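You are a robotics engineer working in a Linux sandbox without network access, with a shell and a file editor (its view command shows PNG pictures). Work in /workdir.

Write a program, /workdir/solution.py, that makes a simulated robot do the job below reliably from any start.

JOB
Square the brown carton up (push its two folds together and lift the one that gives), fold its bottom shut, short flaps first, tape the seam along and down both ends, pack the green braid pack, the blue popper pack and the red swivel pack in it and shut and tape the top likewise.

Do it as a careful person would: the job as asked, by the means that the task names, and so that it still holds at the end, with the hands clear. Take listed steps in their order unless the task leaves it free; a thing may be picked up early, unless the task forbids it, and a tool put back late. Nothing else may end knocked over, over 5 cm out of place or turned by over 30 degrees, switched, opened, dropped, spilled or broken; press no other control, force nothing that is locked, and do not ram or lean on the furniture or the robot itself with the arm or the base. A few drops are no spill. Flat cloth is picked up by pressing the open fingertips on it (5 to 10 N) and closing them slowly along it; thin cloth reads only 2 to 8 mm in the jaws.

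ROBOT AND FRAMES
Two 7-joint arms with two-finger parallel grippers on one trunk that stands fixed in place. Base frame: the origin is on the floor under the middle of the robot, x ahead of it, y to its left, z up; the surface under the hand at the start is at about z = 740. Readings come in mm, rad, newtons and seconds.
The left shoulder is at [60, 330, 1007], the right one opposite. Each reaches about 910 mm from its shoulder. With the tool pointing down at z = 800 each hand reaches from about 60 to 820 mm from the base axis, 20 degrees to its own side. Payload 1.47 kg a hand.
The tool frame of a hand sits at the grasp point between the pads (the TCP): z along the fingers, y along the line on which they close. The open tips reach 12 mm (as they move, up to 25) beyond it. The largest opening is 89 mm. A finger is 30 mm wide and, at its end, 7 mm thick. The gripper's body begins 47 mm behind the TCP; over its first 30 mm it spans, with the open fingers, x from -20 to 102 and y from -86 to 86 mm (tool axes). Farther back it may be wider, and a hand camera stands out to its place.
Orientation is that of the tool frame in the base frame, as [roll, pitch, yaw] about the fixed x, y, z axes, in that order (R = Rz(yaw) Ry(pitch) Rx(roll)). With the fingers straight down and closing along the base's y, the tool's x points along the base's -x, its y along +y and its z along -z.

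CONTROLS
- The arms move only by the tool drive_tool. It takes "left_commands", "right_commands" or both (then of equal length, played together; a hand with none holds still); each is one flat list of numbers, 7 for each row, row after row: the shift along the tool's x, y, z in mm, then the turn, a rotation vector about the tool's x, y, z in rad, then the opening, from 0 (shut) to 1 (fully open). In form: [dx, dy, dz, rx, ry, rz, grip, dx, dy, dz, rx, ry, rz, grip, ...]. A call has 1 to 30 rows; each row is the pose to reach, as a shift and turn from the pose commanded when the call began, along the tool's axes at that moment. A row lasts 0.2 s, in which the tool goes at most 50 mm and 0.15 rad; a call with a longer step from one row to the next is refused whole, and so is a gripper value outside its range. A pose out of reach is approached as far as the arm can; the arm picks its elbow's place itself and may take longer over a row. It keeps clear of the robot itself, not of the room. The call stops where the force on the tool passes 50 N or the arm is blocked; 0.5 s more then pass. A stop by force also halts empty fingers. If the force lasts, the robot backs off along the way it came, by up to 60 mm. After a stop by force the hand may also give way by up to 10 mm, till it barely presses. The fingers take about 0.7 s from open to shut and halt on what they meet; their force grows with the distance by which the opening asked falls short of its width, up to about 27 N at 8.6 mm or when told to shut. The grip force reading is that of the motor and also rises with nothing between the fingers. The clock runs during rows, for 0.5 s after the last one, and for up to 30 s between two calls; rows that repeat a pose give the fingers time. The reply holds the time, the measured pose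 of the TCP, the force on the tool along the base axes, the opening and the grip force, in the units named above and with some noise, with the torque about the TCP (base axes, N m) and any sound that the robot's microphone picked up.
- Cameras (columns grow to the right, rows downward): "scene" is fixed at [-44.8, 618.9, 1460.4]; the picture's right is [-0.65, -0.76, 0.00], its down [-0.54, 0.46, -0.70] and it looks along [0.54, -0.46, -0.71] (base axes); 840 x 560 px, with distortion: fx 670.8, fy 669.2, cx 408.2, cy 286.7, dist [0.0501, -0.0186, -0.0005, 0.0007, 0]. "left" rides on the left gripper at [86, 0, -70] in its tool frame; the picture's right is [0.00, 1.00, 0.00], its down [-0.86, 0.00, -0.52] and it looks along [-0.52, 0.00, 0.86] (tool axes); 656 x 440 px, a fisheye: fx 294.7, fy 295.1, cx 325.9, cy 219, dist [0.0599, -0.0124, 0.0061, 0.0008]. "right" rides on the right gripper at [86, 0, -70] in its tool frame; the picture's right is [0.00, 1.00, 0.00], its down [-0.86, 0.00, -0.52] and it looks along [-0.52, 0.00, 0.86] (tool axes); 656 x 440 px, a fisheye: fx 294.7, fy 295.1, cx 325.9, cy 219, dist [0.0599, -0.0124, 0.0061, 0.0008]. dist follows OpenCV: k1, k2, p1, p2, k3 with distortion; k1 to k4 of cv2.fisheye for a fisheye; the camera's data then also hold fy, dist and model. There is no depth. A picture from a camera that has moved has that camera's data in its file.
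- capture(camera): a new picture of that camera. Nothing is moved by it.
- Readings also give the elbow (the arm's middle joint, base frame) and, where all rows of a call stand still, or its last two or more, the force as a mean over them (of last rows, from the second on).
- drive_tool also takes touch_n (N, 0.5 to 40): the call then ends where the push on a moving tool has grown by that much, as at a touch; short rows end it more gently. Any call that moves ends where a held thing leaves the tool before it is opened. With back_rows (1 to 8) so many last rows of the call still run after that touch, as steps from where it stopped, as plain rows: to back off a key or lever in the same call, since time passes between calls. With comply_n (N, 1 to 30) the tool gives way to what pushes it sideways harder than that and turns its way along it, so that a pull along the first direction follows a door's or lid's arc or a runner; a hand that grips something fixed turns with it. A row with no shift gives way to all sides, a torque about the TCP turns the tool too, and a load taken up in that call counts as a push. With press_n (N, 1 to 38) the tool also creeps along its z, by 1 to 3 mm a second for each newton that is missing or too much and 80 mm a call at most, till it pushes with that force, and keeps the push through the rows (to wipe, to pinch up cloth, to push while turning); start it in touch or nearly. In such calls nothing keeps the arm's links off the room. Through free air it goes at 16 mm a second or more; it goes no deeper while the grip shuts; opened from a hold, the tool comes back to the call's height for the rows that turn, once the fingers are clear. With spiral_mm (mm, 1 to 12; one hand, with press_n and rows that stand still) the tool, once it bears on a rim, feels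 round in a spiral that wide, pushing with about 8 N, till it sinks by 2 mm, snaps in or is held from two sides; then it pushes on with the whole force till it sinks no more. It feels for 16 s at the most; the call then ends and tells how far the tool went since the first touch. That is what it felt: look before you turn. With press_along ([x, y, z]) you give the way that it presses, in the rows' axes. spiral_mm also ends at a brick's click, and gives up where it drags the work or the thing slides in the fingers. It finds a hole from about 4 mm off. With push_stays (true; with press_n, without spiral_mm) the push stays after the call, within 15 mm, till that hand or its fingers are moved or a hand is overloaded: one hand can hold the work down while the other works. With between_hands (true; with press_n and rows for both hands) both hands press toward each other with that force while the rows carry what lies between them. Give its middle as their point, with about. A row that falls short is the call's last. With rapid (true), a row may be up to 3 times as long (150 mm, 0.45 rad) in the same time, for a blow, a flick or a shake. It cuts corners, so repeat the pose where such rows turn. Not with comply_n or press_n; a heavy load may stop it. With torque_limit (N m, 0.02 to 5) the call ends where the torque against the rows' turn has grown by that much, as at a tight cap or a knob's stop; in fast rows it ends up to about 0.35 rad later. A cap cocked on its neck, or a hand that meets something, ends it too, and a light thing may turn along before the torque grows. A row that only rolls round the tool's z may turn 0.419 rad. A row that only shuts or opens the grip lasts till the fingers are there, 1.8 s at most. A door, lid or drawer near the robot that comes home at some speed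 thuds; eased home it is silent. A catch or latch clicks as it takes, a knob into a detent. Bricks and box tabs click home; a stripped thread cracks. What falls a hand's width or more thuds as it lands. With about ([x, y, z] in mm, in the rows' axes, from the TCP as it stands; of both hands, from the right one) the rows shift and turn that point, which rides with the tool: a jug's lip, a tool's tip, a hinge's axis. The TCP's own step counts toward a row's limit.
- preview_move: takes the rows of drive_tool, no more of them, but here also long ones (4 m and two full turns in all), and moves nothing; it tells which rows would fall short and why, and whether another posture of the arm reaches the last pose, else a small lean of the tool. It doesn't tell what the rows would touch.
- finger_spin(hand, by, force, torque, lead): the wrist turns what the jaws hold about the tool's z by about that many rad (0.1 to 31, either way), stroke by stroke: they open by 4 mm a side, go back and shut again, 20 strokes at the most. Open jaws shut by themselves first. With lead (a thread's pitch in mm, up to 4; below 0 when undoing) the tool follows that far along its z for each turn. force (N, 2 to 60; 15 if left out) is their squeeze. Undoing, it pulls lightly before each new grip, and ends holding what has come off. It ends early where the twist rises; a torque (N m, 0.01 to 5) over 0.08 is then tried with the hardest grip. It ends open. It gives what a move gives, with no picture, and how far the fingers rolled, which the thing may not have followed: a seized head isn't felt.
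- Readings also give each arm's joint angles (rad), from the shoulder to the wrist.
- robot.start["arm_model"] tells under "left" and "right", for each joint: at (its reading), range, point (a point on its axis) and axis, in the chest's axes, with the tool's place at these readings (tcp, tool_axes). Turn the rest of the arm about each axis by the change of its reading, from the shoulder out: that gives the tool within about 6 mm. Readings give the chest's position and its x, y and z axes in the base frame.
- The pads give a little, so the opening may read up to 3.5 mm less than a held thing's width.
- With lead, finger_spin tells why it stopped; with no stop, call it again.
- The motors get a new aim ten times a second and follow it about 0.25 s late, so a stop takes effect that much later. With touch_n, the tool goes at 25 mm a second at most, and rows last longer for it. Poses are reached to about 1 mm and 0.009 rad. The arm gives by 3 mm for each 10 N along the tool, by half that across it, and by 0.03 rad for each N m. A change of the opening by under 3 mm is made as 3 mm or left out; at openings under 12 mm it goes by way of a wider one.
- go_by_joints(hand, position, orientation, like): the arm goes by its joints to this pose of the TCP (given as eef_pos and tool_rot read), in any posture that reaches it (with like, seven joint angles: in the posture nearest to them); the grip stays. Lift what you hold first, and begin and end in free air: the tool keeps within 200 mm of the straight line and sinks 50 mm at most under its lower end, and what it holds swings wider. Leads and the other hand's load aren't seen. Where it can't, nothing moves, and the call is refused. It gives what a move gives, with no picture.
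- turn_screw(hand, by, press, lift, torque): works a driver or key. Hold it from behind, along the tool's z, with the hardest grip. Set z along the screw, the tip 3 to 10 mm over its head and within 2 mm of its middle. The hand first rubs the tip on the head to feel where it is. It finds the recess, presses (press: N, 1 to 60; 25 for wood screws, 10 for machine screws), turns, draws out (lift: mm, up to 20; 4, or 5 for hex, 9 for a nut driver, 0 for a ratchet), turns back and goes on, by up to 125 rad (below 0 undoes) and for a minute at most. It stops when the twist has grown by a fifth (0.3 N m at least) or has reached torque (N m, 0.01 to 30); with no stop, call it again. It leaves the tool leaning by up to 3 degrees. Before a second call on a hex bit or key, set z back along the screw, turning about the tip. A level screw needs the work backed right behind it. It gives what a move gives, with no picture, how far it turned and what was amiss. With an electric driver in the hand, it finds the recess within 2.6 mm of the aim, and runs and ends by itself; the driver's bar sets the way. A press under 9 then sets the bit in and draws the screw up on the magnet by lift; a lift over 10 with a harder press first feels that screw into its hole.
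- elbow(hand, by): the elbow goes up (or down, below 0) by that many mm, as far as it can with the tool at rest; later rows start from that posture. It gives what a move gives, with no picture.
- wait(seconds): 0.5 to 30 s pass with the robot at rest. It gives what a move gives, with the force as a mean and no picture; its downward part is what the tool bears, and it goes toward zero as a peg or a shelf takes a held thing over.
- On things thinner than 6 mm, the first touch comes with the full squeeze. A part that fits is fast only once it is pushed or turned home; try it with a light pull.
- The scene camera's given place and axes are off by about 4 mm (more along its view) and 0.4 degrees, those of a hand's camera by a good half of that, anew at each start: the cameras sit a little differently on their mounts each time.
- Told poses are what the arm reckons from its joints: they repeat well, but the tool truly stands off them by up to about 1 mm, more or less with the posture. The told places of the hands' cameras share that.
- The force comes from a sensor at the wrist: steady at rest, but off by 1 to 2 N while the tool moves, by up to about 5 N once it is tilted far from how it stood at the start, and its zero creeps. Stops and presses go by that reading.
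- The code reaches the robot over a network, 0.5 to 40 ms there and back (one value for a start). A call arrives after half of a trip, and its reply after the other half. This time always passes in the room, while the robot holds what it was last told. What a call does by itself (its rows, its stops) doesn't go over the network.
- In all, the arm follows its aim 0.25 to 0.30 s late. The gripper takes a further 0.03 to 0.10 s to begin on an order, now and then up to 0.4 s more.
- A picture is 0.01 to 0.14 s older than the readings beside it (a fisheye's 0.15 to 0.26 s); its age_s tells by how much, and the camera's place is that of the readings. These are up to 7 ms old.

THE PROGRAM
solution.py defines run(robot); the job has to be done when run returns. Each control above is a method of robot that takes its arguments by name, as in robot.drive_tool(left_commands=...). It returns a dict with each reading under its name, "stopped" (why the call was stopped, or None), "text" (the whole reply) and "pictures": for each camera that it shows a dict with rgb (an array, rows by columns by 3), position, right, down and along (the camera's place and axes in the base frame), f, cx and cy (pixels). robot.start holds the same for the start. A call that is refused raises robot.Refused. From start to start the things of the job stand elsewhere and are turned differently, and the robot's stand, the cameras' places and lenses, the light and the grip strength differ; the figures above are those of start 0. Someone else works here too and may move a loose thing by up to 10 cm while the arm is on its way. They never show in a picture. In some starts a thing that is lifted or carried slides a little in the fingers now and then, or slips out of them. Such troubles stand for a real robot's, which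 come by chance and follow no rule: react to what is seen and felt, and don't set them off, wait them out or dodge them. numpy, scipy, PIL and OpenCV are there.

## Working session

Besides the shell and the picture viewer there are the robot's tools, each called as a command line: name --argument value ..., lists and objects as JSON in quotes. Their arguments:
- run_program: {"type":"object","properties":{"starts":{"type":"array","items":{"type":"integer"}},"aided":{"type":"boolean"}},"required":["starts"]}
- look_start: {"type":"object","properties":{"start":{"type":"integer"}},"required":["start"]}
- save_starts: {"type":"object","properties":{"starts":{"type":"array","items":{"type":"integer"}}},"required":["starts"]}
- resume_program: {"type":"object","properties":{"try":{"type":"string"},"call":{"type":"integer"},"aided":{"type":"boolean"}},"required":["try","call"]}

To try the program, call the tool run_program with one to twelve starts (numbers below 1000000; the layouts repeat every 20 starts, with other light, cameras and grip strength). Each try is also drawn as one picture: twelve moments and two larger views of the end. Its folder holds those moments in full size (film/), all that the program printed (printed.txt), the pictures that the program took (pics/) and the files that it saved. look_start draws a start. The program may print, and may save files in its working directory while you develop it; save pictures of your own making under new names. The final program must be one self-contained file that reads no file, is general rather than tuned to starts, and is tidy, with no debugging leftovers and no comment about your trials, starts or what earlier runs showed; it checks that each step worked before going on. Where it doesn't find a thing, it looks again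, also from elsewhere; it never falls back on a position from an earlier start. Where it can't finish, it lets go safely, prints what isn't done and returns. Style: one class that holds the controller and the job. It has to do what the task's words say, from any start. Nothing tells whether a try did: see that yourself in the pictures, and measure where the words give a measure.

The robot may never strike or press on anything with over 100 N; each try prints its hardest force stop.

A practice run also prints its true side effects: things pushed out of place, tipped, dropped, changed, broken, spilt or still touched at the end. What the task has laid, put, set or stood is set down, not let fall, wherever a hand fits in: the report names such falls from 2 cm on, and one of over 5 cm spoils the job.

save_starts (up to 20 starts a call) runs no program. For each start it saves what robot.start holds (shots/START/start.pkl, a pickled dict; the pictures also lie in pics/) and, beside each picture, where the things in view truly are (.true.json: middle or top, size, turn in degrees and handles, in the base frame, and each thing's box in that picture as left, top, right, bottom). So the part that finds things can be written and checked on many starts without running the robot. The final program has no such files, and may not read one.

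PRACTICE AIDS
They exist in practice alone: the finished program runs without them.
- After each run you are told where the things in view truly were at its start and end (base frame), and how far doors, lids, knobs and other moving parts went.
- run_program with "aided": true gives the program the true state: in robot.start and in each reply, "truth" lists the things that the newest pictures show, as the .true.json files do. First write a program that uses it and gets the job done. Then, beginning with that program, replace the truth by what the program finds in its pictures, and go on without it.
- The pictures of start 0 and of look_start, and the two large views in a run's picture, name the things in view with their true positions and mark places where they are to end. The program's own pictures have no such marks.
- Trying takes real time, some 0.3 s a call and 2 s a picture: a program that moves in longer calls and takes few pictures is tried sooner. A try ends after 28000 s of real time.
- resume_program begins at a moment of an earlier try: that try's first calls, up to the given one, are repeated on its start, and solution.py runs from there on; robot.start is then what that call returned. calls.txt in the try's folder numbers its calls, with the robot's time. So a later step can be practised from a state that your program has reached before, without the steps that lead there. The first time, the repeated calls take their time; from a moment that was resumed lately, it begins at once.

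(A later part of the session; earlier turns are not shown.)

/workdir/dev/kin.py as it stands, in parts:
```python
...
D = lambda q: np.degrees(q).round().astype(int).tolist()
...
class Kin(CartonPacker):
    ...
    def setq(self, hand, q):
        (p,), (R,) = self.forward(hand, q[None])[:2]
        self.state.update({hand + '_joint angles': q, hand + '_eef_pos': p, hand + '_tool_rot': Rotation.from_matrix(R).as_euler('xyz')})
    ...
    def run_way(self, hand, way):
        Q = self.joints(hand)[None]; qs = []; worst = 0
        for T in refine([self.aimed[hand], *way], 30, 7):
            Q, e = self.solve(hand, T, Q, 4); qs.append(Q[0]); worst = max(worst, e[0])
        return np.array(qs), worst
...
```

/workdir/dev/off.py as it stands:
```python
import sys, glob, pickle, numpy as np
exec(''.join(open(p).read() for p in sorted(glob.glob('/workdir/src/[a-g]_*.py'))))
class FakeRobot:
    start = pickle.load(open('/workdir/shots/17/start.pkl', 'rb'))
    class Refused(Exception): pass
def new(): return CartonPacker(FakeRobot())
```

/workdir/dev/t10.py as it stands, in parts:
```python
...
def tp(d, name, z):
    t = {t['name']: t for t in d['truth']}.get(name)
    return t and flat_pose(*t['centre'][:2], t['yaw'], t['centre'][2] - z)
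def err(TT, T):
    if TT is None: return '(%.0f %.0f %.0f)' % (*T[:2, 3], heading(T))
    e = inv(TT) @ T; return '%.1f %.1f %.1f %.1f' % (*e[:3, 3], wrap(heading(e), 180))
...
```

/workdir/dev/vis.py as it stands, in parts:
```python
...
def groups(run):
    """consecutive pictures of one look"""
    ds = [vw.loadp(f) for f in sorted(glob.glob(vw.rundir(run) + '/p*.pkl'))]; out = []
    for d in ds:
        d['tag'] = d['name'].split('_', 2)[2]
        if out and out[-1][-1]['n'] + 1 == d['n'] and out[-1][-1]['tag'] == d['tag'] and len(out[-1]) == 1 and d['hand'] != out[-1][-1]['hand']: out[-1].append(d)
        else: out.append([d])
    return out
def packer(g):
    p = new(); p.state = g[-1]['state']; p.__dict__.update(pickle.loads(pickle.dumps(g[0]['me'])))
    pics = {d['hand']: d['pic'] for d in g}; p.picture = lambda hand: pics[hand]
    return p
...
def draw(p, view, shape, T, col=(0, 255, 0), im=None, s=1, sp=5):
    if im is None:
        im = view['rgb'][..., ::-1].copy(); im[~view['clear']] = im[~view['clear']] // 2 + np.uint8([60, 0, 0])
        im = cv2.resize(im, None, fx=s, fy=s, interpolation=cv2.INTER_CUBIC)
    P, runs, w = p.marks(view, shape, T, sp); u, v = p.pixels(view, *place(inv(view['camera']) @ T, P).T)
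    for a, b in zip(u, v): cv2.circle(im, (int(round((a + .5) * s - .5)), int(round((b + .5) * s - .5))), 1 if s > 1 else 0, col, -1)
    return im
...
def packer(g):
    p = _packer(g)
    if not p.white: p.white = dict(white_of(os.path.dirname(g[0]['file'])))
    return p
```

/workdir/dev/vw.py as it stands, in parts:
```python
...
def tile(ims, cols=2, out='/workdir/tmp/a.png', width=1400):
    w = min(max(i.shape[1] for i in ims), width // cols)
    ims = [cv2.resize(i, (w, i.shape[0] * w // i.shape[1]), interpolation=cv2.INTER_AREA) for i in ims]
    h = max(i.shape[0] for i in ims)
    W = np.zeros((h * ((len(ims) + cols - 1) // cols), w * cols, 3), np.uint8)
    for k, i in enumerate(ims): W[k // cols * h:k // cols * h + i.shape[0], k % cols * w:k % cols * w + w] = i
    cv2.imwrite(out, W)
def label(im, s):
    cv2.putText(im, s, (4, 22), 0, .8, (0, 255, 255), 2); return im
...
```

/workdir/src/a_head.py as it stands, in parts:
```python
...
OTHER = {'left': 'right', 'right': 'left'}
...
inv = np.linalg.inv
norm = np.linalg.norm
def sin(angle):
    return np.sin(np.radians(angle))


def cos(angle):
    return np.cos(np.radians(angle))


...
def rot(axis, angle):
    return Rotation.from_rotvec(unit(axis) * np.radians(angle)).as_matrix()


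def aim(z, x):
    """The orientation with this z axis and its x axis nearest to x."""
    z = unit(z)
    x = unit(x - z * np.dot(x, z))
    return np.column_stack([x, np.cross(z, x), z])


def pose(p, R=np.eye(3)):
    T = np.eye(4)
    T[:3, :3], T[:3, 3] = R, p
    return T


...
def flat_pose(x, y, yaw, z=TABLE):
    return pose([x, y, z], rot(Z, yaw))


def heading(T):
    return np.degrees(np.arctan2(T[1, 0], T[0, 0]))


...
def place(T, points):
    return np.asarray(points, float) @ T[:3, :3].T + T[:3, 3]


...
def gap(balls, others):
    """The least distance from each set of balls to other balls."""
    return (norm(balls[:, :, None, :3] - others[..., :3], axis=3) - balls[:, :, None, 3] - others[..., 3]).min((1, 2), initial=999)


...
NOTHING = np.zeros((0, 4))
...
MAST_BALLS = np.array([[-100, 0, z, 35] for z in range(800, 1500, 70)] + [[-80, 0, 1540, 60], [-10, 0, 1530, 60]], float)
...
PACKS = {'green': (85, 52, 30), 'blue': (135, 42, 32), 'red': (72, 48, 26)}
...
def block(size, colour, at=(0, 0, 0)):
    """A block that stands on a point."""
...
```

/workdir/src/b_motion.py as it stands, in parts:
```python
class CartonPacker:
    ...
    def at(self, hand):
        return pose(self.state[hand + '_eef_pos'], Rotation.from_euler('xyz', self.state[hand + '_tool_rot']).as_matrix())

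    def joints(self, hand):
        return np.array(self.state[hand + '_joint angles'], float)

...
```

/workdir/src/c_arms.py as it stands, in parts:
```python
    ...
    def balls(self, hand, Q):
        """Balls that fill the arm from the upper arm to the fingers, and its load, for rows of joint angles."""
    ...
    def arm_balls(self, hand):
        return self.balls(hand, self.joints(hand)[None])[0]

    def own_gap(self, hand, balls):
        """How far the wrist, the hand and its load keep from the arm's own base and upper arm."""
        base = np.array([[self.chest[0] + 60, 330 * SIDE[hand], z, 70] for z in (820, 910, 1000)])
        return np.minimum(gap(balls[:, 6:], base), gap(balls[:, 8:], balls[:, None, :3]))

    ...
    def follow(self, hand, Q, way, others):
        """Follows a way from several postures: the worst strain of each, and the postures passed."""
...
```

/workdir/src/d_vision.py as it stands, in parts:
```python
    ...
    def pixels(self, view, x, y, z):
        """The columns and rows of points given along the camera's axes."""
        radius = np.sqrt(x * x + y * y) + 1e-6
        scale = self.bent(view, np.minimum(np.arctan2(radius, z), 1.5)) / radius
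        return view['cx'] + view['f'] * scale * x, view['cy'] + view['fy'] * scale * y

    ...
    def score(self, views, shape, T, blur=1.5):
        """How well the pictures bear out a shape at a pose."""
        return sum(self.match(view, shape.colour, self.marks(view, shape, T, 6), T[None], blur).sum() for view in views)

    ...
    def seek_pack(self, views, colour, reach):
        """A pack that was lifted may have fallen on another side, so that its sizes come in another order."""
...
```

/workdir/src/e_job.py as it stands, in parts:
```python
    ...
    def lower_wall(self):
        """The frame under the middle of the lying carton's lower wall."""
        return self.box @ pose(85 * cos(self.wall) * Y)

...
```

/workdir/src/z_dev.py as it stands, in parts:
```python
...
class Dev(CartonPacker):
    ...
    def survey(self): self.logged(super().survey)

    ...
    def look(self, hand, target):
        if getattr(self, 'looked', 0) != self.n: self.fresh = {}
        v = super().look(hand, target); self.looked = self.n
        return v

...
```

View /workdir/runs/049_start0/film.png

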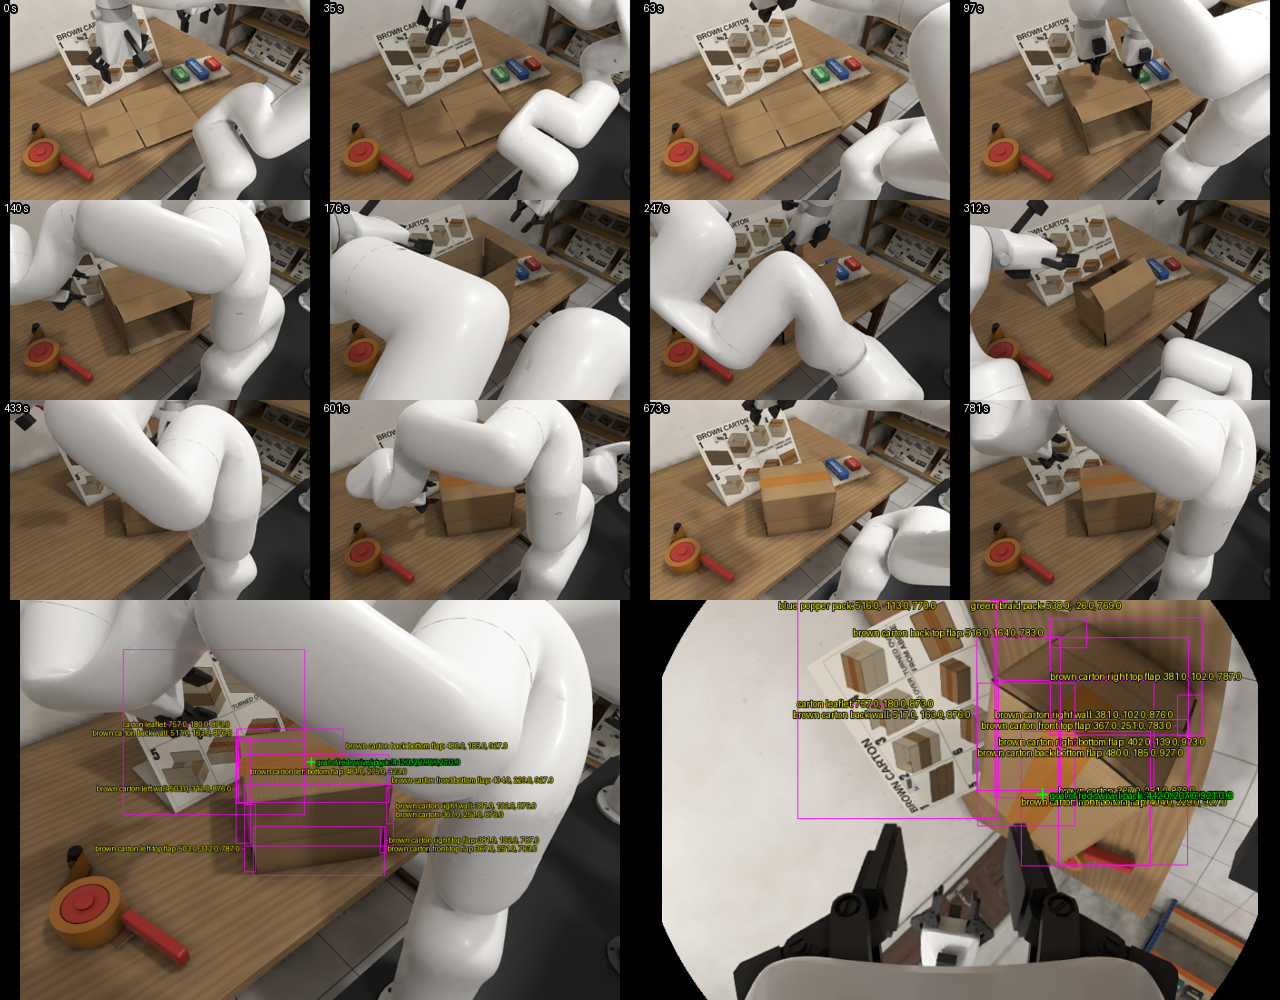

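```bash
cd /workdir/dev; cat kin.py; cat t10.py; cat lay.py | head -30
```

```text
"""kinematic dry run of the whole job on the saved layouts"""
from off import *
import json, traceback
D = lambda q: np.degrees(q).round().astype(int).tolist()
def truth(s):
    t = {}
    for f in glob.glob(f'/workdir/shots/{s}/pics/*.true.json'):
        j = json.load(open(f)); j = j if isinstance(j, list) else j.get('things', j); t.update({x['name']: x for x in j})
    return t
class Kin(CartonPacker):
    def __init__(self, s):
        r = FakeRobot(); r.start = pickle.load(open(f'/workdir/shots/{s}/start.pkl', 'rb')); super().__init__(r); self.t = truth(s); self.notes = []; self.swings = 0
    def note(self, s):
        st = [f.name for f in traceback.extract_stack() if f.filename == '<string>' and f.name not in ('drive', 'nudge', 'move', '<lambda>', 'persist', 'approach', 'push')]
        s = f'{self.k}:' + '/'.join(st[-2:]) + ' ' + s
        if not any(n.split(' ')[:3] == s.split(' ')[:3] for n in self.notes): self.notes.append(s)
    def setq(self, hand, q):
        (p,), (R,) = self.forward(hand, q[None])[:2]
        self.state.update({hand + '_joint angles': q, hand + '_eef_pos': p, hand + '_tool_rot': Rotation.from_matrix(R).as_euler('xyz')})
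    def call(self, control, **a): return {'stopped': None, 'text': ''}
    def run_way(self, hand, way):
        Q = self.joints(hand)[None]; qs = []; worst = 0
        for T in refine([self.aimed[hand], *way], 30, 7):
            Q, e = self.solve(hand, T, Q, 4); qs.append(Q[0]); worst = max(worst, e[0])
        return np.array(qs), worst
    def drive(self, ways, step=40, turn=8, rest=0, loose=False, **o):
        for hand in ways:
            way = np.reshape(ways[hand], (-1, 4, 4)); qs, e = self.run_way(hand, way)
            if e > .01 and not loose: self.note(f'{hand} OOR {e:.2f} {D(qs[-1])}')
            b = self.balls(hand, qs)
            if len(ways) == 1 and gap(b, self.arm_balls(OTHER[hand])).min() < -5: self.note(f'{hand} other {gap(b, self.arm_balls(OTHER[hand])).min():.0f}')
            if self.own_gap(hand, b).min() < 0: self.note(f'{hand} own {self.own_gap(hand, b).min():.0f}')
            if gap(b, MAST_BALLS).min() < 10: self.note(f'{hand} mast {gap(b, MAST_BALLS).min():.0f}')
            if qs[:, 3].max() > 2.93: self.note(f'{hand} j4 {D(qs[:, 3].max())}')
            x, y, z, r = np.moveaxis(b, 2, 0); lf = np.maximum.reduce([self.back[0] + .45 * (z - TABLE) - x, np.abs(y - self.back[1]) - 200, z - 1010]) - r
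            if self.spot is not None and lf.min() < 0: self.note(f'{hand} leaflet {lf.min():.0f}')
            self.setq(hand, qs[-1]); self.aimed[hand] = way[-1] if e < .01 else self.at(hand)
            self.state[hand + '_opening'] = max(89 * self.grip[hand], 22.5 if self.grip[hand] == 0 else 0) + (4.5 if .3 < self.grip[hand] < .53 else 0)
        return False
    def in_reach(self, hand, way): return self.run_way(hand, way)[1] < .01
    def swing(self, hand, route): self.setq(hand, route[-1]); self.aimed[hand] = self.at(hand); self.swings += 1; return True
    def travel(self, hand, way, obstacles=NOTHING):
        try: super().travel(hand, way, obstacles)
        except RuntimeError:
            others = np.vstack([self.arm_balls(OTHER[hand]), obstacles]); c, q = self.postures(hand, way, others); q = q[0]; b = self.balls(hand, q)
            self.note(f'{hand} NOWAY {c[0]:.1f} {D(q[0])} {D(q[-1])} minj4 {D(q[:, 3].min())} strain {self.strain(hand, q, others).max():.1f} gap {gap(b, others).min():.0f} at {way[0][:3, 3].round()}'); self.setq(hand, q[0]); self.aimed[hand] = self.at(hand)
        c = self.follow(hand, self.joints(hand)[None], way, np.vstack([self.arm_balls(OTHER[hand]), obstacles]))[0][0]
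        if c > 2.5: self.note(f'{hand} cost {c:.1f}')
    def pushing(self, *a): return 8
    def push(self, hand, direction, force, reach, zero=None, give=.6): self.nudge(hand, min(reach / 2, 12) * direction); return True
    def look(self, hand, target): return {'hand': hand}
    def calibrate(self, views): pass
    def seek_box(self, hands): return [{'hand': h} for h in hands]
    def fit(self, views, shape, start, spread): return flat_pose(self.box[0, 3] - 190, 0, 0) if spread[0] == 120 else start
    def measure_wall(self, v): pass
    def measure_flaps(self, v, w): pass
    def tape_contrast(self, view, y, z=0): return float(self.flaps[self.upper_end()][2] == 90)
    def check_gun(self): pass
    def check_pack(self, c): pass
    def find_gun(self): return 0
    def find_pack(self, c): return 0
    def make_room(self): pass
    def seek(self, views, name, guesses, reach, turn):
        t = self.t; c = t.get('brown carton') or t['brown carton inside']; yaw = wrap(c['yaw'] + 90, 180); box = flat_pose(*c.get('centre', c.get('top'))[:2], yaw) @ pose([44 * ('top' in c), -85, 0])
        if name == 'carton': return 0, box
        if name == 'tape gun':
            g = t.get('red tape gun'); return 0, flat_pose(*g['centre'][:2], g['yaw'], GUN_LEVEL) if g else flat_pose(box[0, 3], box[1, 3] + 340, 0, GUN_LEVEL)
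        if name == 'board': b = t.get('order board') or dict(centre=box[:3, 3] - 320 * Y, yaw=90); return 0, flat_pose(*b['centre'][:2], b['yaw'])
        p = [v for k, v in t.items() if k.startswith(name.split()[0]) and k.endswith('pack')]; p = p[0] if p else dict(centre=box[:3, 3] - 320 * Y + 90 * X * (list(PACKS).index(name.split()[0]) - 1), yaw=90); return 0, flat_pose(*p['centre'][:2], p['yaw'], BOARD)
if __name__ == '__main__':
  for s in map(int, sys.argv[1:]):
    p = Kin(s)
    try:
        for p.k, (name, step) in enumerate(p.steps()): step()
    except (RuntimeError, KeyError) as e: p.notes.append(f'{p.k} FAIL {e!r} ' + '/'.join(f.name for f in traceback.extract_tb(e.__traceback__)[1:]))
    print(s, p.spot is not None and p.spot.round(), 'sw', p.swings, *p.notes, sep=' | ', flush=True)
from vis import *
def tp(d, name, z):
    t = {t['name']: t for t in d['truth']}.get(name)
    return t and flat_pose(*t['centre'][:2], t['yaw'], t['centre'][2] - z)
def err(TT, T):
    if TT is None: return '(%.0f %.0f %.0f)' % (*T[:2, 3], heading(T))
    e = inv(TT) @ T; return '%.1f %.1f %.1f %.1f' % (*e[:3, 3], wrap(heading(e), 180))
if __name__ == '__main__':
    ims = []
    d = vw.get('40s0', 54); p = packer([d]); v = p.look('right', p.packs['green'][:3, 3])
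    TT = tp(d, 'green braid pack', 15); sh = block(PACKS['green'], 'green')
    print('true', p.score([v], sh, TT), p.support([v], sh, TT), 'known', err(TT, p.packs['green']))
    for level in (BOARD, TABLE):
        T = p.fit([v], sh, flat_pose(*p.packs['green'][:2, 3], 0, level), (110, 110, 0, 0, 0, 90)); print(err(TT, T), p.score([v], sh, T), p.support([v], sh, T))
    B = tp(d, 'order board', 7); print('board', err(B, p.board)); T = p.fit([v], block(BOARD_SIZE, 'white'), p.board, (110, 110, 0, 0, 0, 30)); print(err(B, T), p.support([v], block(BOARD_SIZE, 'white'), T))
    ims.append(draw(p, v, sh, TT, s=1))
    for c in ('green', 'white'): ims.append(np.dstack([p.coloured(v, c) * 255] * 3).astype(np.uint8))
    d = vw.get('40s12', 32); p = packer([d]); v = p.look('left', p.gun[:3, 3]); TT = tp(d, 'red tape gun', 0); sh = gun_shape()
    print('gun true', p.score([v], sh, TT), p.support([v], sh, TT), err(TT, p.gun))
    T = p.fit([v], sh, p.gun, (110, 110, 0, 0, 0, 40)); print(err(TT, T), p.score([v], sh, T), p.support([v], sh, T))
    im = draw(p, v, sh, TT, sp=3); ims.append(draw(p, v, sh, T, (255, 0, 255), im, sp=3))
    vw.tile(ims)
import json, glob, numpy as np
from base import *
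def layouts():
    out = []
    for s in range(20):
        T = {}
        for f in glob.glob(f'/workdir/shots/{s}/pics/*.true.json'):
            d = json.load(open(f))
            for t in (d if isinstance(d, list) else d.get('things', d)): T[t['name']] = t
        out.append(T)
    return out
if __name__ == '__main__':
  for s, T in enumerate(layouts()):
    c = T.get('brown carton'); 
    if not c: print(s, 'none'); continue
    Rc = rot(Z, c['yaw'] + 90); fc = np.array(c['centre']) + Rc @ [0, -84.5, 0]
    L = T.get('carton leaflet'); g = T.get('red tape gun'); bd = T.get('order board')
    Rt = rot(Z, L['yaw'] + 90) if L else Rc
    rel = lambda t: (np.round(Rt.T @ (np.array(t['centre']) - fc))[:2].astype(int).tolist(), int(t['yaw'] - (L['yaw'] + 90 if L else c['yaw'] + 90))) if t else None
    print(s, 'flat', fc[:2].round().astype(int), 'yaw', int(c['yaw'] + 90), 'tab', int(L['yaw'] + 90) if L else '?', 'dR %d dL %d' % (np.hypot(fc[0] - 60, fc[1] + 330), np.hypot(fc[0] - 60, fc[1] - 330)), 'leaf', rel(L)[0] if L else None, 'gun', rel(g), 'board', rel(bd))
```

```bash
cd /workdir/runs; grep -h "robot's body" 0[0-4]*/log.txt | cut -c1-330 | tail -n 20; grep -c "REFUSED" 04[0-9]*/log.txt 03[0-9]*/log.txt | grep -v ":0" | tr '\n' ' '; grep -h REFUSED 0[3-4]*/log.txt | sort | uniq -c | sort -rn | cut -c1-200 | head
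```

```text
   preview right hand would fall short: row 2 (row 2: the arm would meet the robot's body; short by 62.0 mm and 0.175 rad; another 
   preview right hand would fall short: row 2 (row 2: the arm would meet the robot's body; short by 62.0 mm and 0.175 rad; another 
   preview left hand would fall short: row 1 (row 1: the arm would meet the robot's body; short by 19.0 mm and 0.733 rad; another p
346 553s dr turn_to/carry:1034 L[516, 342, 883] f[-0.4, 0.8, 1.0] o49 R[358, 80, 882] f[-0.6, -0.4, 0.6] o48 <w90 90,90,90,90 [369, 254, 876] -30/90> right hand out of reach, approached as far as the arm can: row 4 (row 4: the arm would meet the robot's body; short by 5.0 mm and 0.0 rad)
372 597s dr turn_to/carry:1034 L[515, 340, 883] f[-1.1, 0.5, 1.1] o48 R[359, 80, 882] f[-1.0, -0.4, 0.3] o48 <w90 90,90,90,90 [368, 253, 876] -30/90> right hand out of reach, approached as far as the arm can: row 4 (row 4: the arm would meet the robot's body; short by 4.0 mm and 0.0 rad)
398 640s dr turn_to/carry:1034 L[514, 338, 884] f[-0.3, 0.9, 0.8] o49 R[355, 76, 884] f[-0.7, -0.5, 0.2] o48 <w90 90,90,90,90 [367, 251, 876] -30/90> right hand out of reach, approached as far as the arm can: row 4 (row 4: the arm would meet the robot's body; short by 7.0 mm and 0.0 rad)
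429 688s dr turn_to/carry:1034 L[517, 340, 883] f[-0.3, 0.2, 0.6] o48 R[352, 72, 882] f[-0.8, -0.4, 0.5] o48  right hand out of reach, approached as far as the arm can: row 3 (row 3: the arm would meet the robot's body; short by 4.0 mm and 0.0 rad)
455 730s dr turn_to/carry:1034 L[516, 339, 883] f[-0.5, 0.2, 1.0] o49 R[352, 72, 883] f[-0.9, -0.2, 0.4] o48  right hand out of reach, approached as far as the arm can: row 3 (row 3: the arm would meet the robot's body; short by 5.0 mm and 0.0 rad)
486 775s dr turn_to/carry:1034 L[520, 348, 883] f[-0.4, -0.1, 0.9] o48 R[349, 68, 882] f[-1.0, -0.5, 0.4] o48  stopped in row 3 (right hand): the arm was blocked (arm near the robot's body); the commanded pose is now the measured one
FAILED standing it upright a move was stopped: stopped in row 3 (right hand): the arm was blocked (arm near the robot's body); the commanded pose is now the measured one
   preview right hand would fall short: row 2 (row 2: the arm would meet the robot's body; short by 52.0 mm and 0.157 rad; another 
   preview right hand would fall short: row 2 (row 2: the arm would meet the robot's body; short by 62.0 mm and 0.175 rad; another 
   preview right hand would fall short: row 2 (row 2: the arm would meet the robot's body; short by 52.0 mm and 0.157 rad; another 
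   preview right hand would fall short: row 2 (row 2: the arm would meet the robot's body; short by 52.0 mm and 0.157 rad; another 
   preview right hand would fall short: row 7 (row 7: the arm would meet the robot's body; short by 112.0 mm and 2.862 rad; another
   preview right hand would fall short: row 1 (row 1: the arm would meet the robot's body; short by 104.0 mm and 0.768 rad; another
   preview right hand would fall short: row 2 (row 2: the arm would meet the robot's body; short by 52.0 mm and 0.157 rad; another 
   preview right hand would fall short: row 2 (row 2: the arm would meet the robot's body; short by 52.0 mm and 0.157 rad; another 
   preview right hand would fall short: row 2 (row 2: the arm would meet the robot's body; short by 52.0 mm and 0.157 rad; another 
   preview right hand would fall short: row 7 (row 7: the arm would meet the robot's body; short by 115.0 mm and 2.932 rad; another
041_start12/log.txt:4 041_start15/log.txt:2 046_start14/log.txt:1 049_start0/log.txt:1 049_start14/log.txt:1 049_start19/log.txt:9 049_start9/log.txt:6 033_start0/log.txt:2 035_start3/log.txt:10      36    REFUSED go_by_joints it found no way there; nothing moved
```

```bash
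cd /workdir/dev; cat off.py; cat vis.py | head -60; cat > k1.py <<'EOF'
from kin import *
p = Kin(0)
for q in ([1,-44,60,151,43,21,141],):
    q = np.radians(q)
    p.setq('right', q); p.aimed['right'] = p.at('right')
    b = p.balls('right', q[None])
    print(b[0].round()); print(gap(b, MAST_BALLS), p.own_gap('right', b))
    T = p.at('right'); T2 = T.copy(); T2[:3,3] = [358,80,882]; T2[:3,:3] = rot(Z,-30.8) @ rot(Y,-45) @ aim([0, cos(55), -sin(55)], -Z)
    qs, e = p.run_way('right', [T2]); print(D(qs[-1]), e); b = p.balls('right', qs[-1:]); print(b[0].round()); print(gap(b, MAST_BALLS), p.own_gap('right', b))
EOF
OMP_NUM_THREADS=1 python3 k1.py
```

```text
import sys, glob, pickle, numpy as np
exec(''.join(open(p).read() for p in sorted(glob.glob('/workdir/src/[a-g]_*.py'))))
class FakeRobot:
    start = pickle.load(open('/workdir/shots/17/start.pkl', 'rb'))
    class Refused(Exception): pass
def new(): return CartonPacker(FakeRobot())
from off import *
import vw, cv2, os
time.sleep = lambda s: None
def groups(run):
    """consecutive pictures of one look"""
    ds = [vw.loadp(f) for f in sorted(glob.glob(vw.rundir(run) + '/p*.pkl'))]; out = []
    for d in ds:
        d['tag'] = d['name'].split('_', 2)[2]
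        if out and out[-1][-1]['n'] + 1 == d['n'] and out[-1][-1]['tag'] == d['tag'] and len(out[-1]) == 1 and d['hand'] != out[-1][-1]['hand']: out[-1].append(d)
        else: out.append([d])
    return out
def packer(g):
    p = new(); p.state = g[-1]['state']; p.__dict__.update(pickle.loads(pickle.dumps(g[0]['me'])))
    pics = {d['hand']: d['pic'] for d in g}; p.picture = lambda hand: pics[hand]
    return p
def truths(g): return {t['name']: t for d in g for t in d['truth'] or []}
def true_box(g, roll, wall, flaps):
    t = truths(g); flaps = {e: f.copy() for e, f in flaps.items()}
    for n in ('left wall', 'right wall'):
        if 'brown carton ' + n in t: wall = t['brown carton ' + n]['now']
    for end, e in ((-1, 'bottom'), (1, 'top')):
        for k, s in enumerate(('right', 'left', 'back', 'front')):
            if f'brown carton {s} {e} flap' in t: flaps[end][k] = t[f'brown carton {s} {e} flap']['now']
    if 'brown carton' in t: c = t['brown carton']; F = np.array(c['centre']); R = rot(Z, wrap(c['yaw'] + 90, 180)) @ rot(Y, roll)
    elif 'brown carton inside' in t: c = t['brown carton inside']; R = rot(Z, wrap(c['yaw'] + 90, 180)) @ rot(Y, roll); F = c['top'] - R @ [-86.7, 0, -44.3]
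    else: return None, wall, flaps
    m = F + R @ [-1.7 - 85 * sin(wall), -85 * cos(wall), 0]
    return flat_pose(*m[:2], wrap(c['yaw'] + 90, 180)), wall, flaps
def draw(p, view, shape, T, col=(0, 255, 0), im=None, s=1, sp=5):
    if im is None:
        im = view['rgb'][..., ::-1].copy(); im[~view['clear']] = im[~view['clear']] // 2 + np.uint8([60, 0, 0])
        im = cv2.resize(im, None, fx=s, fy=s, interpolation=cv2.INTER_CUBIC)
    P, runs, w = p.marks(view, shape, T, sp); u, v = p.pixels(view, *place(inv(view['camera']) @ T, P).T)
    for a, b in zip(u, v): cv2.circle(im, (int(round((a + .5) * s - .5)), int(round((b + .5) * s - .5))), 1 if s > 1 else 0, col, -1)
    return im
def mount_of(run):
    f = vw.rundir(run) + '/mount.pkl'
    if not os.path.exists(f):
        views = []
        for g in groups(run):
            p = packer(g)
            for d in g:
                if len(views) < 2 or d['n'] % 2: v = p.look(d['hand'], np.array([450, 100, 800.])); del v['edges'], v['tint']; views.append(v)
        p.calibrate(views[:18]); pickle.dump(p.mount, open(f, 'wb'))
    return pickle.load(open(f, 'rb'))
def mstr(m): return ' | '.join(str(np.append(m[h][:3, 3], np.degrees(Rotation.from_matrix(m[h][:3, :3]).as_rotvec())).round(2).tolist()) for h in HANDS)
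_packer = packer; _white = {}
def white_of(folder):
    if folder not in _white:
        ds = [vw.loadp(sorted(glob.glob(f'{folder}/p*_{h}_*.pkl'))[0]) for h in HANDS]
        _white[folder] = {d['hand']: CartonPacker.neutral(np.log(cv2.GaussianBlur(d['pic']['rgb'].astype(np.float32), None, 1) + 6)) for d in ds}
    return _white[folder]
def packer(g):
    p = _packer(g)
    if not p.white: p.white = dict(white_of(os.path.dirname(g[0]['file'])))
    return p
[[ -11. -331. 1081.   62.]
 [ -82. -332. 1155.   62.]
 [-125. -288. 1236.   68.]
 [ -80. -202. 1258.   56.]
 [ -18. -167. 1221.   52.]
 [  36. -137. 1189.   52.]
 [  87. -109. 1159.   55.]
 [ 137.  -81. 1129.   55.]
 [ 187.  -53. 1179.   50.]
 [ 223.  -33. 1133.   42.]
 [ 260.  -12. 1084.   48.]
 [ 267.   17. 1035.   32.]
 [ 311.   -8. 1059.   32.]
 [ 264.  -74. 1009.   20.]
 [ 281.   30. 1090.   22.]
 [ 358.    6. 1018.   20.]
 [ 292.   44.  983.   20.]]
[99.44277507] [148.5802605]
[-32, -54, 105, 144, 41, -2, 156] 3.2873178194374e-09
[[ -11. -286. 1067.   62.]
 [ -81. -242. 1127.   62.]
 [-122. -157. 1167.   68.]
 [ -80.  -70. 1143.   56.]
 [ -17.  -56. 1095.   52.]
 [  37.  -43. 1053.   52.]
 [  88.  -32. 1014.   55.]
 [ 139.  -20.  975.   55.]
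 [ 163.   32. 1025.   50.]
 [ 212.   44.  989.   42.]
 [ 263.   56.  952.   48.]
 [ 286.   76.  903.   32.]
 [ 320.   56.  942.   32.]
 [ 287.  -18.  893.   20.]
 [ 283.   99.  956.   22.]
 [ 377.   63.  916.   20.]
 [ 326.   94.  857.   20.]]
[-18.20510698] [174.79316383]
```

```bash
cd /workdir/dev; sed -i 's/    def check_pack(self, c): pass/    def in_carton(self, c): return True/' kin.py; export OMP_NUM_THREADS=1; (timeout 550 python3 kin.py 0 1 2 3 4 5 6 7 8 9 > /workdir/tmp/k0.txt 2>&1 & timeout 550 python3 kin.py 10 11 12 13 14 15 16 17 18 19 > /workdir/tmp/k1.txt 2>&1; wait); cat /workdir/tmp/k0.txt /workdir/tmp/k1.txt | cut -c1-700
```

```text
0 | [444. 211.] | sw | 26 | 2:turn_to/carry right cost 8.9 | 4:turn_to/carry right cost 5.8 | 4:turn_to/carry right mast -11 | 8:fold/fold_short_flaps left cost 3.2 | 9:grasp_gun/grasp left cost 2.8
1 | [450 100] | sw | 29 | 3:tape/lay_strip left cost 3.0 | 4:turn_to/carry right mast -4 | 8:fold/fold_short_flaps left cost 3.2
2 | [450. 106.] | sw | 30 | 8:fold/fold_short_flaps left cost 3.2
3 | [426. 100.] | sw | 29 | 8:fold/fold_short_flaps left cost 3.2
4 | [450.  89.] | sw | 29 | 3:tape/lay_strip left cost 2.7 | 4:turn_to/carry right mast 0 | 8:fold/fold_short_flaps left cost 3.2
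5 | [450.  93.] | sw | 30 | 3:tape/lay_strip left cost 3.0 | 4:turn_to/carry right mast -1 | 8:fold/fold_short_flaps left cost 3.2
6 | [430. 102.] | sw | 30 | 3:tape/lay_strip left cost 3.1 | 8:fold/fold_short_flaps left cost 3.2
7 | [410. 101.] | sw | 30 | 4:turn_to/carry left j4 168 | 8:fold/fold_short_flaps left cost 3.2
8 | [445. 138.] | sw | 25 | 8:fold/fold_short_flaps left cost 3.2
9 | [450 100] | sw | 32 | 4:turn_to/carry right mast -4 | 8:fold/fold_short_flaps left cost 3.2
10 | [425.  81.] | sw | 33 | 1:square/raise_walls left leaflet -1 | 2:turn_to/carry right cost 2.8 | 2:turn_to/carry right OOR 0.07 [27, 54, -24, 74, -122, -95, -83] | 4:turn_to/carry right cost 2.8 | 4:turn_to/carry right OOR 0.02 [22, 52, -14, 73, -127, -95, -80] | 8:fold/fold_short_flaps left cost 3.2
11 | [508. 207.] | sw | 29 | 3:grasp_gun/grasp left cost 3.6 | 8:fold/fold_short_flaps left cost 3.2 | 9:grasp_gun/grasp left cost 3.6
12 | [391. 100.] | sw | 33 | 3:turn_to/carry right j4 168 | 4:turn_to/carry left j4 170 | 8:fold/fold_short_flaps left cost 3.2
13 | [450 100] | sw | 28 | 3:tape/lay_strip left cost 3.0 | 4:turn_to/carry right mast -4 | 8:fold/fold_short_flaps left cost 3.2
14 | [547. 120.] | sw | 24 | 4:turn_to/carry right cost 3.9 | 8:fold/fold_short_flaps left cost 3.2
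15 | [450.  80.] | sw | 32 | 1:square/raise_walls left OOR 0.04 [-106, 10, 126, 118, -9, 69, 24] | 3:tape/lay_strip left cost 2.8 | 4:turn_to/carry right mast 3 | 8:fold/fold_short_flaps left cost 3.2
16 | [461. 100.] | sw | 32 | 4:turn_to/carry right cost 2.5 | 8:fold/fold_short_flaps left cost 3.2
17 | [450 100] | sw | 32 | 3:tape/lay_strip left cost 2.8 | 4:turn_to/carry right mast -4 | 8:fold/fold_short_flaps left cost 3.2
18 | [394. 138.] | sw | 29 | 4:turn_to/carry left j4 168 | 8:fold/fold_short_flaps left cost 3.2
19 | [450. 132.] | sw | 25 | 8:fold/fold_short_flaps left cost 3.2
```

```bash
cd /workdir/dev; cat > k2.py <<'EOF'
from kin import *
import kin
class K(Kin):
    def travel(self, hand, way, obstacles=NOTHING):
        super().travel(hand, way, obstacles)
        if len(way) == 7 and any(f.name == 'carry' for f in traceback.extract_stack()):
            c, ps = self.follow(hand, self.joints(hand)[None], way, self.arm_balls(OTHER[hand])); b = self.balls(hand, ps[0])
            self.out.append('%s%.1f/m%d/j%d' % (hand[0], c[0], min(99, gap(b, MAST_BALLS).min()), np.degrees(ps[0][:, 3].max())))
    def carry(self, target, roll=0):
        self.out.append('|%d:' % roll); super().carry(target, roll)
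    def turn_to(self, roll, yaw=0):
        if MODE and self.roll != roll and heading(self.box) < -12: self.carry(flat_pose(*self.spot, 0))
        super().turn_to(roll, yaw)
MODE = int(sys.argv[1])
for s in map(int, sys.argv[2:]):
    p = K(s); p.out = []; p.k = 0; p.survey(); p.box = p.lower_wall() @ pose(-112 * Y); p.wall = 90; b = p.box.copy()
    p.turn_to(180); p.flaps[-1][:] = 88, 88, 51, 51; p.turn_to(180, -30); p.flaps[-1][:] = 90; p.turn_to(0); p.turn_to(0, -30)
    print(s, b[:2, 3].round(), round(heading(b)), p.spot.round(), *p.out, flush=True)
EOF
export OMP_NUM_THREADS=1; L="0 1 3 7 8 10 11 12 14 15 18 19"; (timeout 550 python3 k2.py 0 $L > /workdir/tmp/k0.txt 2>&1 & timeout 550 python3 k2.py 1 $L > /workdir/tmp/k1.txt 2>&1; wait); cat /workdir/tmp/k0.txt /workdir/tmp/k1.txt | cut -c1-700
```

```text
0 [457. 242.] -15 [444. 211.] |90: l0.0/m99/j134 r9.0/m-37/j142 |0: l0.0/m99/j133 r0.1/m74/j144 |90: l0.1/m99/j128 r5.0/m-8/j151 |90: l0.2/m99/j155 r1.8/m15/j143 |0: l0.0/m99/j137 r0.1/m53/j144
1 [484.  71.] -6 [450 100] |90: l0.0/m99/j149 r0.0/m97/j152 |0: l0.0/m99/j140 r0.4/m99/j158 |90: l0.0/m99/j137 r2.0/m13/j164 |90: l0.7/m99/j162 r0.1/m81/j155 |0: l0.0/m99/j143 r0.3/m46/j157
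3 [445.  66.] -1 [426. 100.] |90: l0.4/m99/j158 r0.2/m99/j156 |0: l0.0/m99/j144 r0.7/m99/j160 |90: l0.0/m99/j141 r1.9/m30/j167 |90: l1.3/m99/j165 r0.5/m71/j159 |0: l0.0/m99/j147 r0.6/m62/j161
7 [429. 126.] -1 [410. 101.] |90: l0.5/m99/j160 r0.2/m84/j153 |0: l0.0/m99/j147 r0.8/m91/j162 |90: l0.0/m99/j145 r1.5/m40/j154 |90: l2.1/m99/j168 r0.6/m99/j161 |0: l0.0/m99/j151 r0.2/m99/j156
8 [465. 173.] 0 [445. 138.] |90: l0.0/m99/j154 r1.5/m23/j143 |0: l0.0/m99/j139 r0.1/m91/j154 |90: l0.0/m99/j137 r0.9/m31/j162 |90: l0.7/m99/j162 r0.5/m80/j151 |0: l0.0/m99/j143 r0.1/m68/j154
10 [433.  36.] -26 [425.  81.] |90: l0.0/m99/j143 r2.8/m99/j166 |0: l0.0/m99/j145 r0.3/m71/j149 |90: l0.0/m99/j142 r2.8/m75/j157 |90: l1.5/m99/j166 r0.6/m99/j161 |0: l0.0/m99/j148 r0.5/m99/j154
11 [578. 220.] 4 [508. 207.] |90: l0.1/m99/j140 r0.2/m99/j126 |0: l0.0/m99/j122 r0.0/m99/j143 |90: l0.1/m99/j119 r2.3/m17/j146 |90: l0.2/m99/j149 r0.5/m99/j143 |0: l0.1/m99/j126 r0.2/m50/j137
12 [409. 103.] -4 [391. 100.] |90: l0.5/m99/j160 r0.5/m86/j160 |0: l0.0/m99/j149 r1.2/m99/j164 |90: l0.0/m99/j146 r0.9/m41/j155 |90: l2.5/m99/j170 r1.1/m99/j164 |0: l0.0/m99/j153 r0.3/m99/j158
14 [615. 173.] 0 [547. 120.] |90: l0.0/m99/j133 r0.2/m99/j125 |0: l0.0/m99/j122 r0.0/m99/j149 |90: l0.1/m99/j120 r2.6/m76/j156 |90: l0.1/m99/j148 r0.6/m99/j147 |0: l0.1/m99/j125 r0.0/m98/j142
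15 [486.  33.] 0 [450.  80.] |90: l0.0/m99/j152 r0.0/m99/j152 |0: l0.0/m99/j141 r0.6/m64/j159 |90: l0.0/m99/j139 r1.8/m21/j167 |90: l0.7/m99/j162 r0.3/m71/j158 |0: l0.0/m99/j144 r0.5/m71/j160
18 [414. 173.] 0 [394. 138.] |90: l0.6/m99/j161 r0.3/m46/j149 |0: l0.0/m99/j148 r0.5/m62/j158 |90: l0.0/m99/j144 r1.2/m34/j164 |90: l1.7/m73/j167 r0.7/m36/j160 |0: l1.7/m99/j149 r0.2/m99/j156
19 [507. 171.] 13 [450. 132.] |90: l0.4/m99/j159 r0.0/m99/j143 |0: l0.0/m99/j138 r0.1/m99/j155 |90: l0.0/m99/j136 r1.0/m32/j162 |90: l0.6/m99/j161 r0.4/m47/j152 |0: l0.0/m99/j142 r0.1/m75/j155
0 [457. 242.] -15 [444. 211.] |0: l0.0/m99/j136 r0.0/m99/j145 |90: l0.0/m99/j153 r1.1/m30/j140 |0: l0.0/m99/j133 r0.0/m99/j147 |0: l0.0/m99/j134 r0.1/m51/j148 |90: l0.1/m99/j152 r1.1/m27/j140 |90: l0.1/m99/j156 r1.8/m15/j143 |0: l0.0/m99/j136 r0.1/m53/j144
1 [484.  71.] -6 [450 100] |90: l0.0/m99/j149 r0.0/m97/j152 |0: l0.0/m99/j140 r0.4/m99/j158 |0: l0.0/m99/j140 r0.2/m99/j143 |90: l0.4/m99/j158 r0.6/m99/j151 |90: l0.7/m99/j162 r0.3/m99/j154 |0: l0.0/m99/j143 r0.3/m52/j158
3 [445.  66.] -1 [426. 100.] |90: l0.4/m99/j158 r0.2/m99/j156 |0: l0.0/m99/j144 r0.7/m99/j160 |0: l0.0/m99/j144 r0.2/m99/j148 |90: l0.6/m99/j162 r0.4/m99/j156 |90: l1.3/m99/j165 r0.4/m83/j159 |0: l0.0/m99/j147 r0.6/m62/j161
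7 [429. 126.] -1 [410. 101.] |90: l0.5/m99/j160 r0.2/m84/j153 |0: l0.0/m99/j147 r0.8/m91/j162 |0: l0.0/m99/j148 r0.2/m99/j151 |90: l1.1/m99/j164 r0.6/m80/j159 |90: l2.1/m99/j168 r0.9/m41/j163 |0: l0.0/m99/j151 r0.2/m99/j156
8 [465. 173.] 0 [445. 138.] |90: l0.0/m99/j154 r1.5/m23/j143 |0: l0.0/m99/j139 r0.1/m91/j154 |0: l0.0/m99/j139 r0.5/m99/j160 |90: l0.4/m99/j159 r0.2/m99/j148 |90: l0.7/m99/j162 r0.1/m60/j152 |0: l0.0/m99/j143 r0.1/m72/j154
10 [433.  36.] -26 [425.  81.] |0: l0.0/m99/j147 r0.2/m99/j157 |90: l0.7/m99/j162 r0.3/m99/j158 |0: l0.0/m99/j145 r0.9/m99/j163 |0: l0.0/m99/j145 r0.2/m99/j150 |90: l0.7/m99/j162 r0.6/m99/j158 |90: l1.5/m99/j166 r0.6/m92/j161 |0: l0.0/m99/j148 r0.5/m99/j154
11 [578. 220.] 4 [508. 207.] |90: l0.1/m99/j140 r0.2/m99/j126 |0: l0.0/m99/j122 r0.0/m99/j143 |0: l0.0/m99/j122 r0.0/m99/j148 |90: l0.1/m99/j146 r1.1/m99/j142 |90: l0.2/m99/j149 r0.6/m99/j143 |0: l0.1/m99/j126 r0.2/m50/j137
12 [409. 103.] -4 [391. 100.] |90: l0.5/m99/j160 r0.5/m86/j160 |0: l0.0/m99/j149 r1.2/m99/j164 |0: l0.0/m99/j150 r0.2/m99/j155 |90: l1.5/m99/j166 r1.1/m50/j163 |90: l2.5/m99/j170 r1.1/m99/j164 |0: l0.0/m99/j153 r0.3/m99/j158
14 [615. 173.] 0 [547. 120.] |90: l0.0/m99/j133 r0.2/m99/j125 |0: l0.0/m99/j122 r0.0/m99/j149 |0: l0.0/m99/j121 r0.0/m99/j154 |90: l0.3/m99/j144 r1.0/m99/j133 |90: l0.1/m99/j148 r0.7/m79/j138 |0: l0.1/m99/j125 r0.0/m99/j148
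15 [486.  33.] 0 [450.  80.] |90: l0.0/m99/j152 r0.0/m99/j152 |0: l0.0/m99/j141 r0.6/m64/j159 |0: l0.0/m99/j141 r0.2/m99/j145 |90: l0.4/m99/j159 r0.1/m95/j154 |90: l0.7/m99/j162 r0.4/m70/j158 |0: l0.0/m99/j145 r0.5/m71/j160
18 [414. 173.] 0 [394. 138.] |90: l0.6/m99/j161 r0.3/m46/j149 |0: l0.0/m99/j148 r0.5/m62/j158 |0: l0.0/m99/j149 r0.2/m98/j149 |90: l0.7/m92/j163 r0.3/m50/j157 |90: l1.7/m73/j167 r1.1/m26/j160 |0: l1.7/m99/j149 r0.2/m99/j156
19 [507. 171.] 13 [450. 132.] |90: l0.4/m99/j159 r0.0/m99/j143 |0: l0.0/m99/j138 r0.1/m99/j155 |0: l0.0/m99/j138 r0.2/m99/j139 |90: l0.3/m99/j158 r0.2/m99/j148 |90: l0.6/m99/j161 r0.1/m65/j152 |0: l0.0/m99/j142 r0.1/m75/j155
```

```bash
cd /workdir/runs; for d in 049_start0 049_start14 049_start9 049_start16 041_start12 041_start15 046_start14 033_start0; do echo "## $d"; grep -B2 "SWINGFAIL" $d/log.txt | grep -E "route|REFUSED|SWINGFAIL" | cut -c1-110 | head -n 9; done; tail -n 3 049_start19/calls.txt; ls 049_start19 | grep -v "^p[0-9]"
```

```text
## 049_start0
   route left 0 2 [-96, -75, 46, 110, 44, 96, 24] [-85, -93, 19, 155, 72, 96, -61] 0.0s
   SWINGFAIL left [-59, -65, 32, 136, 36, 72, 0]
   route left 0 6 [-32, 17, -9, 72, 58, 102, 133] [-9, -13, -35, 125, -149, -29, 127] 0.2s
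   REFUSED go_by_joints it found no way there; nothing moved
   SWINGFAIL left [-11, -4, -14, 99, -76, 13, 129]
## 049_start14
   route left 0 6 [-37, 26, 20, 65, 48, 83, 145] [-47, 7, 18, 103, -155, -30, 142] 0.1s
   REFUSED go_by_joints it found no way there; nothing moved
   SWINGFAIL left [-37, 15, 17, 91, -83, 8, 142]
## 049_start9
   route left 0 6 [-46, -6, 9, 120, -136, -40, 111] [-35, -2, 12, 104, 56, 77, 129] 0.0s
   REFUSED go_by_joints it found no way there; nothing moved
   SWINGFAIL left [-42, -5, 9, 117, -105, -21, 114]
   route left 1 4 [-42, -5, 9, 117, -105, -21, 114] [-61, -3, 38, 104, 57, 78, 128] 0.0s
   REFUSED go_by_joints it found no way there; nothing moved
   SWINGFAIL left [-42, -5, 9, 117, -105, -21, 114]
   route left 2 4 [-42, -5, 9, 117, -105, -21, 114] [6, -3, -28, 105, 55, 76, 130] 0.0s
   REFUSED go_by_joints it found no way there; nothing moved
   SWINGFAIL left [-42, -5, 9, 117, -105, -21, 114]
## 049_start16
   route left 0 6 [-24, 8, 1, 88, 61, 80, 136] [-95, -8, 63, 114, -143, -35, 136] 0.0s
   SWINGFAIL left [-29, 0, 5, 101, -41, 22, 134]
   route left 1 4 [-29, 0, 5, 101, -41, 22, 134] [-65, -4, 38, 113, -155, -33, 147] 0.0s
   SWINGFAIL left [-31, -1, 4, 109, -132, -20, 146]
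## 041_start12
   route left 0 4 [41, -29, -50, 110, 33, 64, 148] [79, -27, -23, 101, 153, -55, 33] 0.0s
   REFUSED go_by_joints it found no way there; nothing moved
   SWINGFAIL left [57, -27, -35, 106, 93, 6, 92]
   route left 1 2 [57, -27, -35, 106, 93, 6, 92] [79, -27, -23, 101, 153, -55, 33] 0.0s
   REFUSED go_by_joints it found no way there; nothing moved
   SWINGFAIL left [57, -27, -35, 106, 93, 6, 92]
   route left 0 4 [-23, -11, -2, 114, 55, 79, 127] [84, -29, -30, 113, 150, -50, 37] 0.0s
   REFUSED go_by_joints it found no way there; nothing moved
   SWINGFAIL left [30, -20, -15, 113, 102, 15, 83]
## 041_start15
   route left 0 6 [-29, 4, 6, 92, 56, 85, 138] [-72, -26, 52, 125, -140, -28, 154] 0.0s
   REFUSED go_by_joints it found no way there; nothing moved
   SWINGFAIL left [-56, -16, 36, 114, -75, 10, 149]
   route right 3 2 [-16, -85, 52, 165, 77, 61, 101] [-18, -88, 52, 164, 79, 64, 100] 0.0s
   SWINGFAIL right [-3, -77, 59, 156, 54, 39, 110]
   route left 0 6 [-116, -32, 73, 105, 85, 102, 121] [-59, -33, 51, 112, -114, -63, -48] 0.0s
   REFUSED go_by_joints it found no way there; nothing moved
   SWINGFAIL left [-80, -33, 60, 111, -45, -6, 5]
## 046_start14
   route left 0 6 [-34, 22, 13, 81, 55, 76, 133] [-43, 9, 14, 100, -156, -33, 142] 0.1s
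   REFUSED go_by_joints it found no way there; nothing moved
   SWINGFAIL left [-35, 15, 14, 94, -81, 3, 138]
## 033_start0
838 1379.3 s drive_tool
839 1379.8 s capture
840 1380.5 s capture
calls.txt
film
film.png
log.txt
pics
printed.txt
s00.state
s01.state
s02.state
s03.state
s04.state
s05.state
s06.state
s07.state
s08.state
s09.state
s10.state
solution.py
```

```bash
cd /workdir/dev; cat ed.py; cat > b1.py <<'EOF'
from t10 import *
ims = []
for run in sys.argv[1:]:
    for g in groups(run):
        d = g[0]
        if d['tag'] != 'find_pack' or 'blue' not in d['me']['packs']: continue
        p = packer(g); TT = tp(d, 'blue popper pack', 16)
        if TT is None: continue
        v = p.look('right', p.packs[d['step'].split()[2]][:3, 3]); sh = block(PACKS['blue'], 'blue')
        p.seek_pack([v], 'blue', 110); T = p.packs['blue']; e = inv(TT) @ T
        if norm(e[:2, 3]) > 5:
            print(d['name'], d['step'], err(TT, T), '%.1f %.1f' % (p.score([v], sh, TT), p.score([v], sh, T)))
            im = draw(p, v, sh, TT, s=2); im = draw(p, v, sh, T, (255, 0, 255), im, s=2)
            u, w = p.pixels(v, *place(inv(v['camera']), TT[:3, 3])); u, w = int(np.clip(2 * u - 230, 0, 1312 - 460)), int(np.clip(2 * w - 180, 0, 880 - 360))
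            ims.append(vw.label(im[w:w + 360, u:u + 460].copy(), d['name'][:10]))
vw.tile(ims[:9], 3)
EOF
OMP_NUM_THREADS=1 timeout 550 python3 b1.py 49s13 49s14 49s16 49s19
```

```text
import os
os.chdir('/workdir/src')
def sub(f, a, b, n=1):
    s = open(f).read(); assert a in s, (f, a); open(f, 'w').write(s.replace(a, b) if n == 0 else s.replace(a, b, n))
def between(f, a, b, new):
    s = open(f).read(); i = s.index(a); j = s.index(b, i) if b else len(s); open(f, 'w').write(s[:i] + new + s[j:])
49s13 063_right_find_pack packing the blue pack -0.2 -8.2 0.0 1.3 33.8 114.4
49s14 052_right_find_pack packing the green pack 17.5 0.8 0.0 -0.2 140.3 152.1
49s14 061_right_find_pack packing the green pack -14.4 0.0 0.0 0.6 112.9 125.2
49s14 063_right_find_pack packing the green pack -13.6 0.1 0.0 0.7 114.6 122.4
49s14 065_right_find_pack packing the green pack 18.1 0.4 0.0 0.1 117.9 131.6
49s16 052_right_find_pack packing the green pack -16.9 1.2 0.0 0.6 136.0 154.2
49s19 064_right_find_pack packing the green pack 18.4 -0.1 0.0 0.1 88.0 100.9
```

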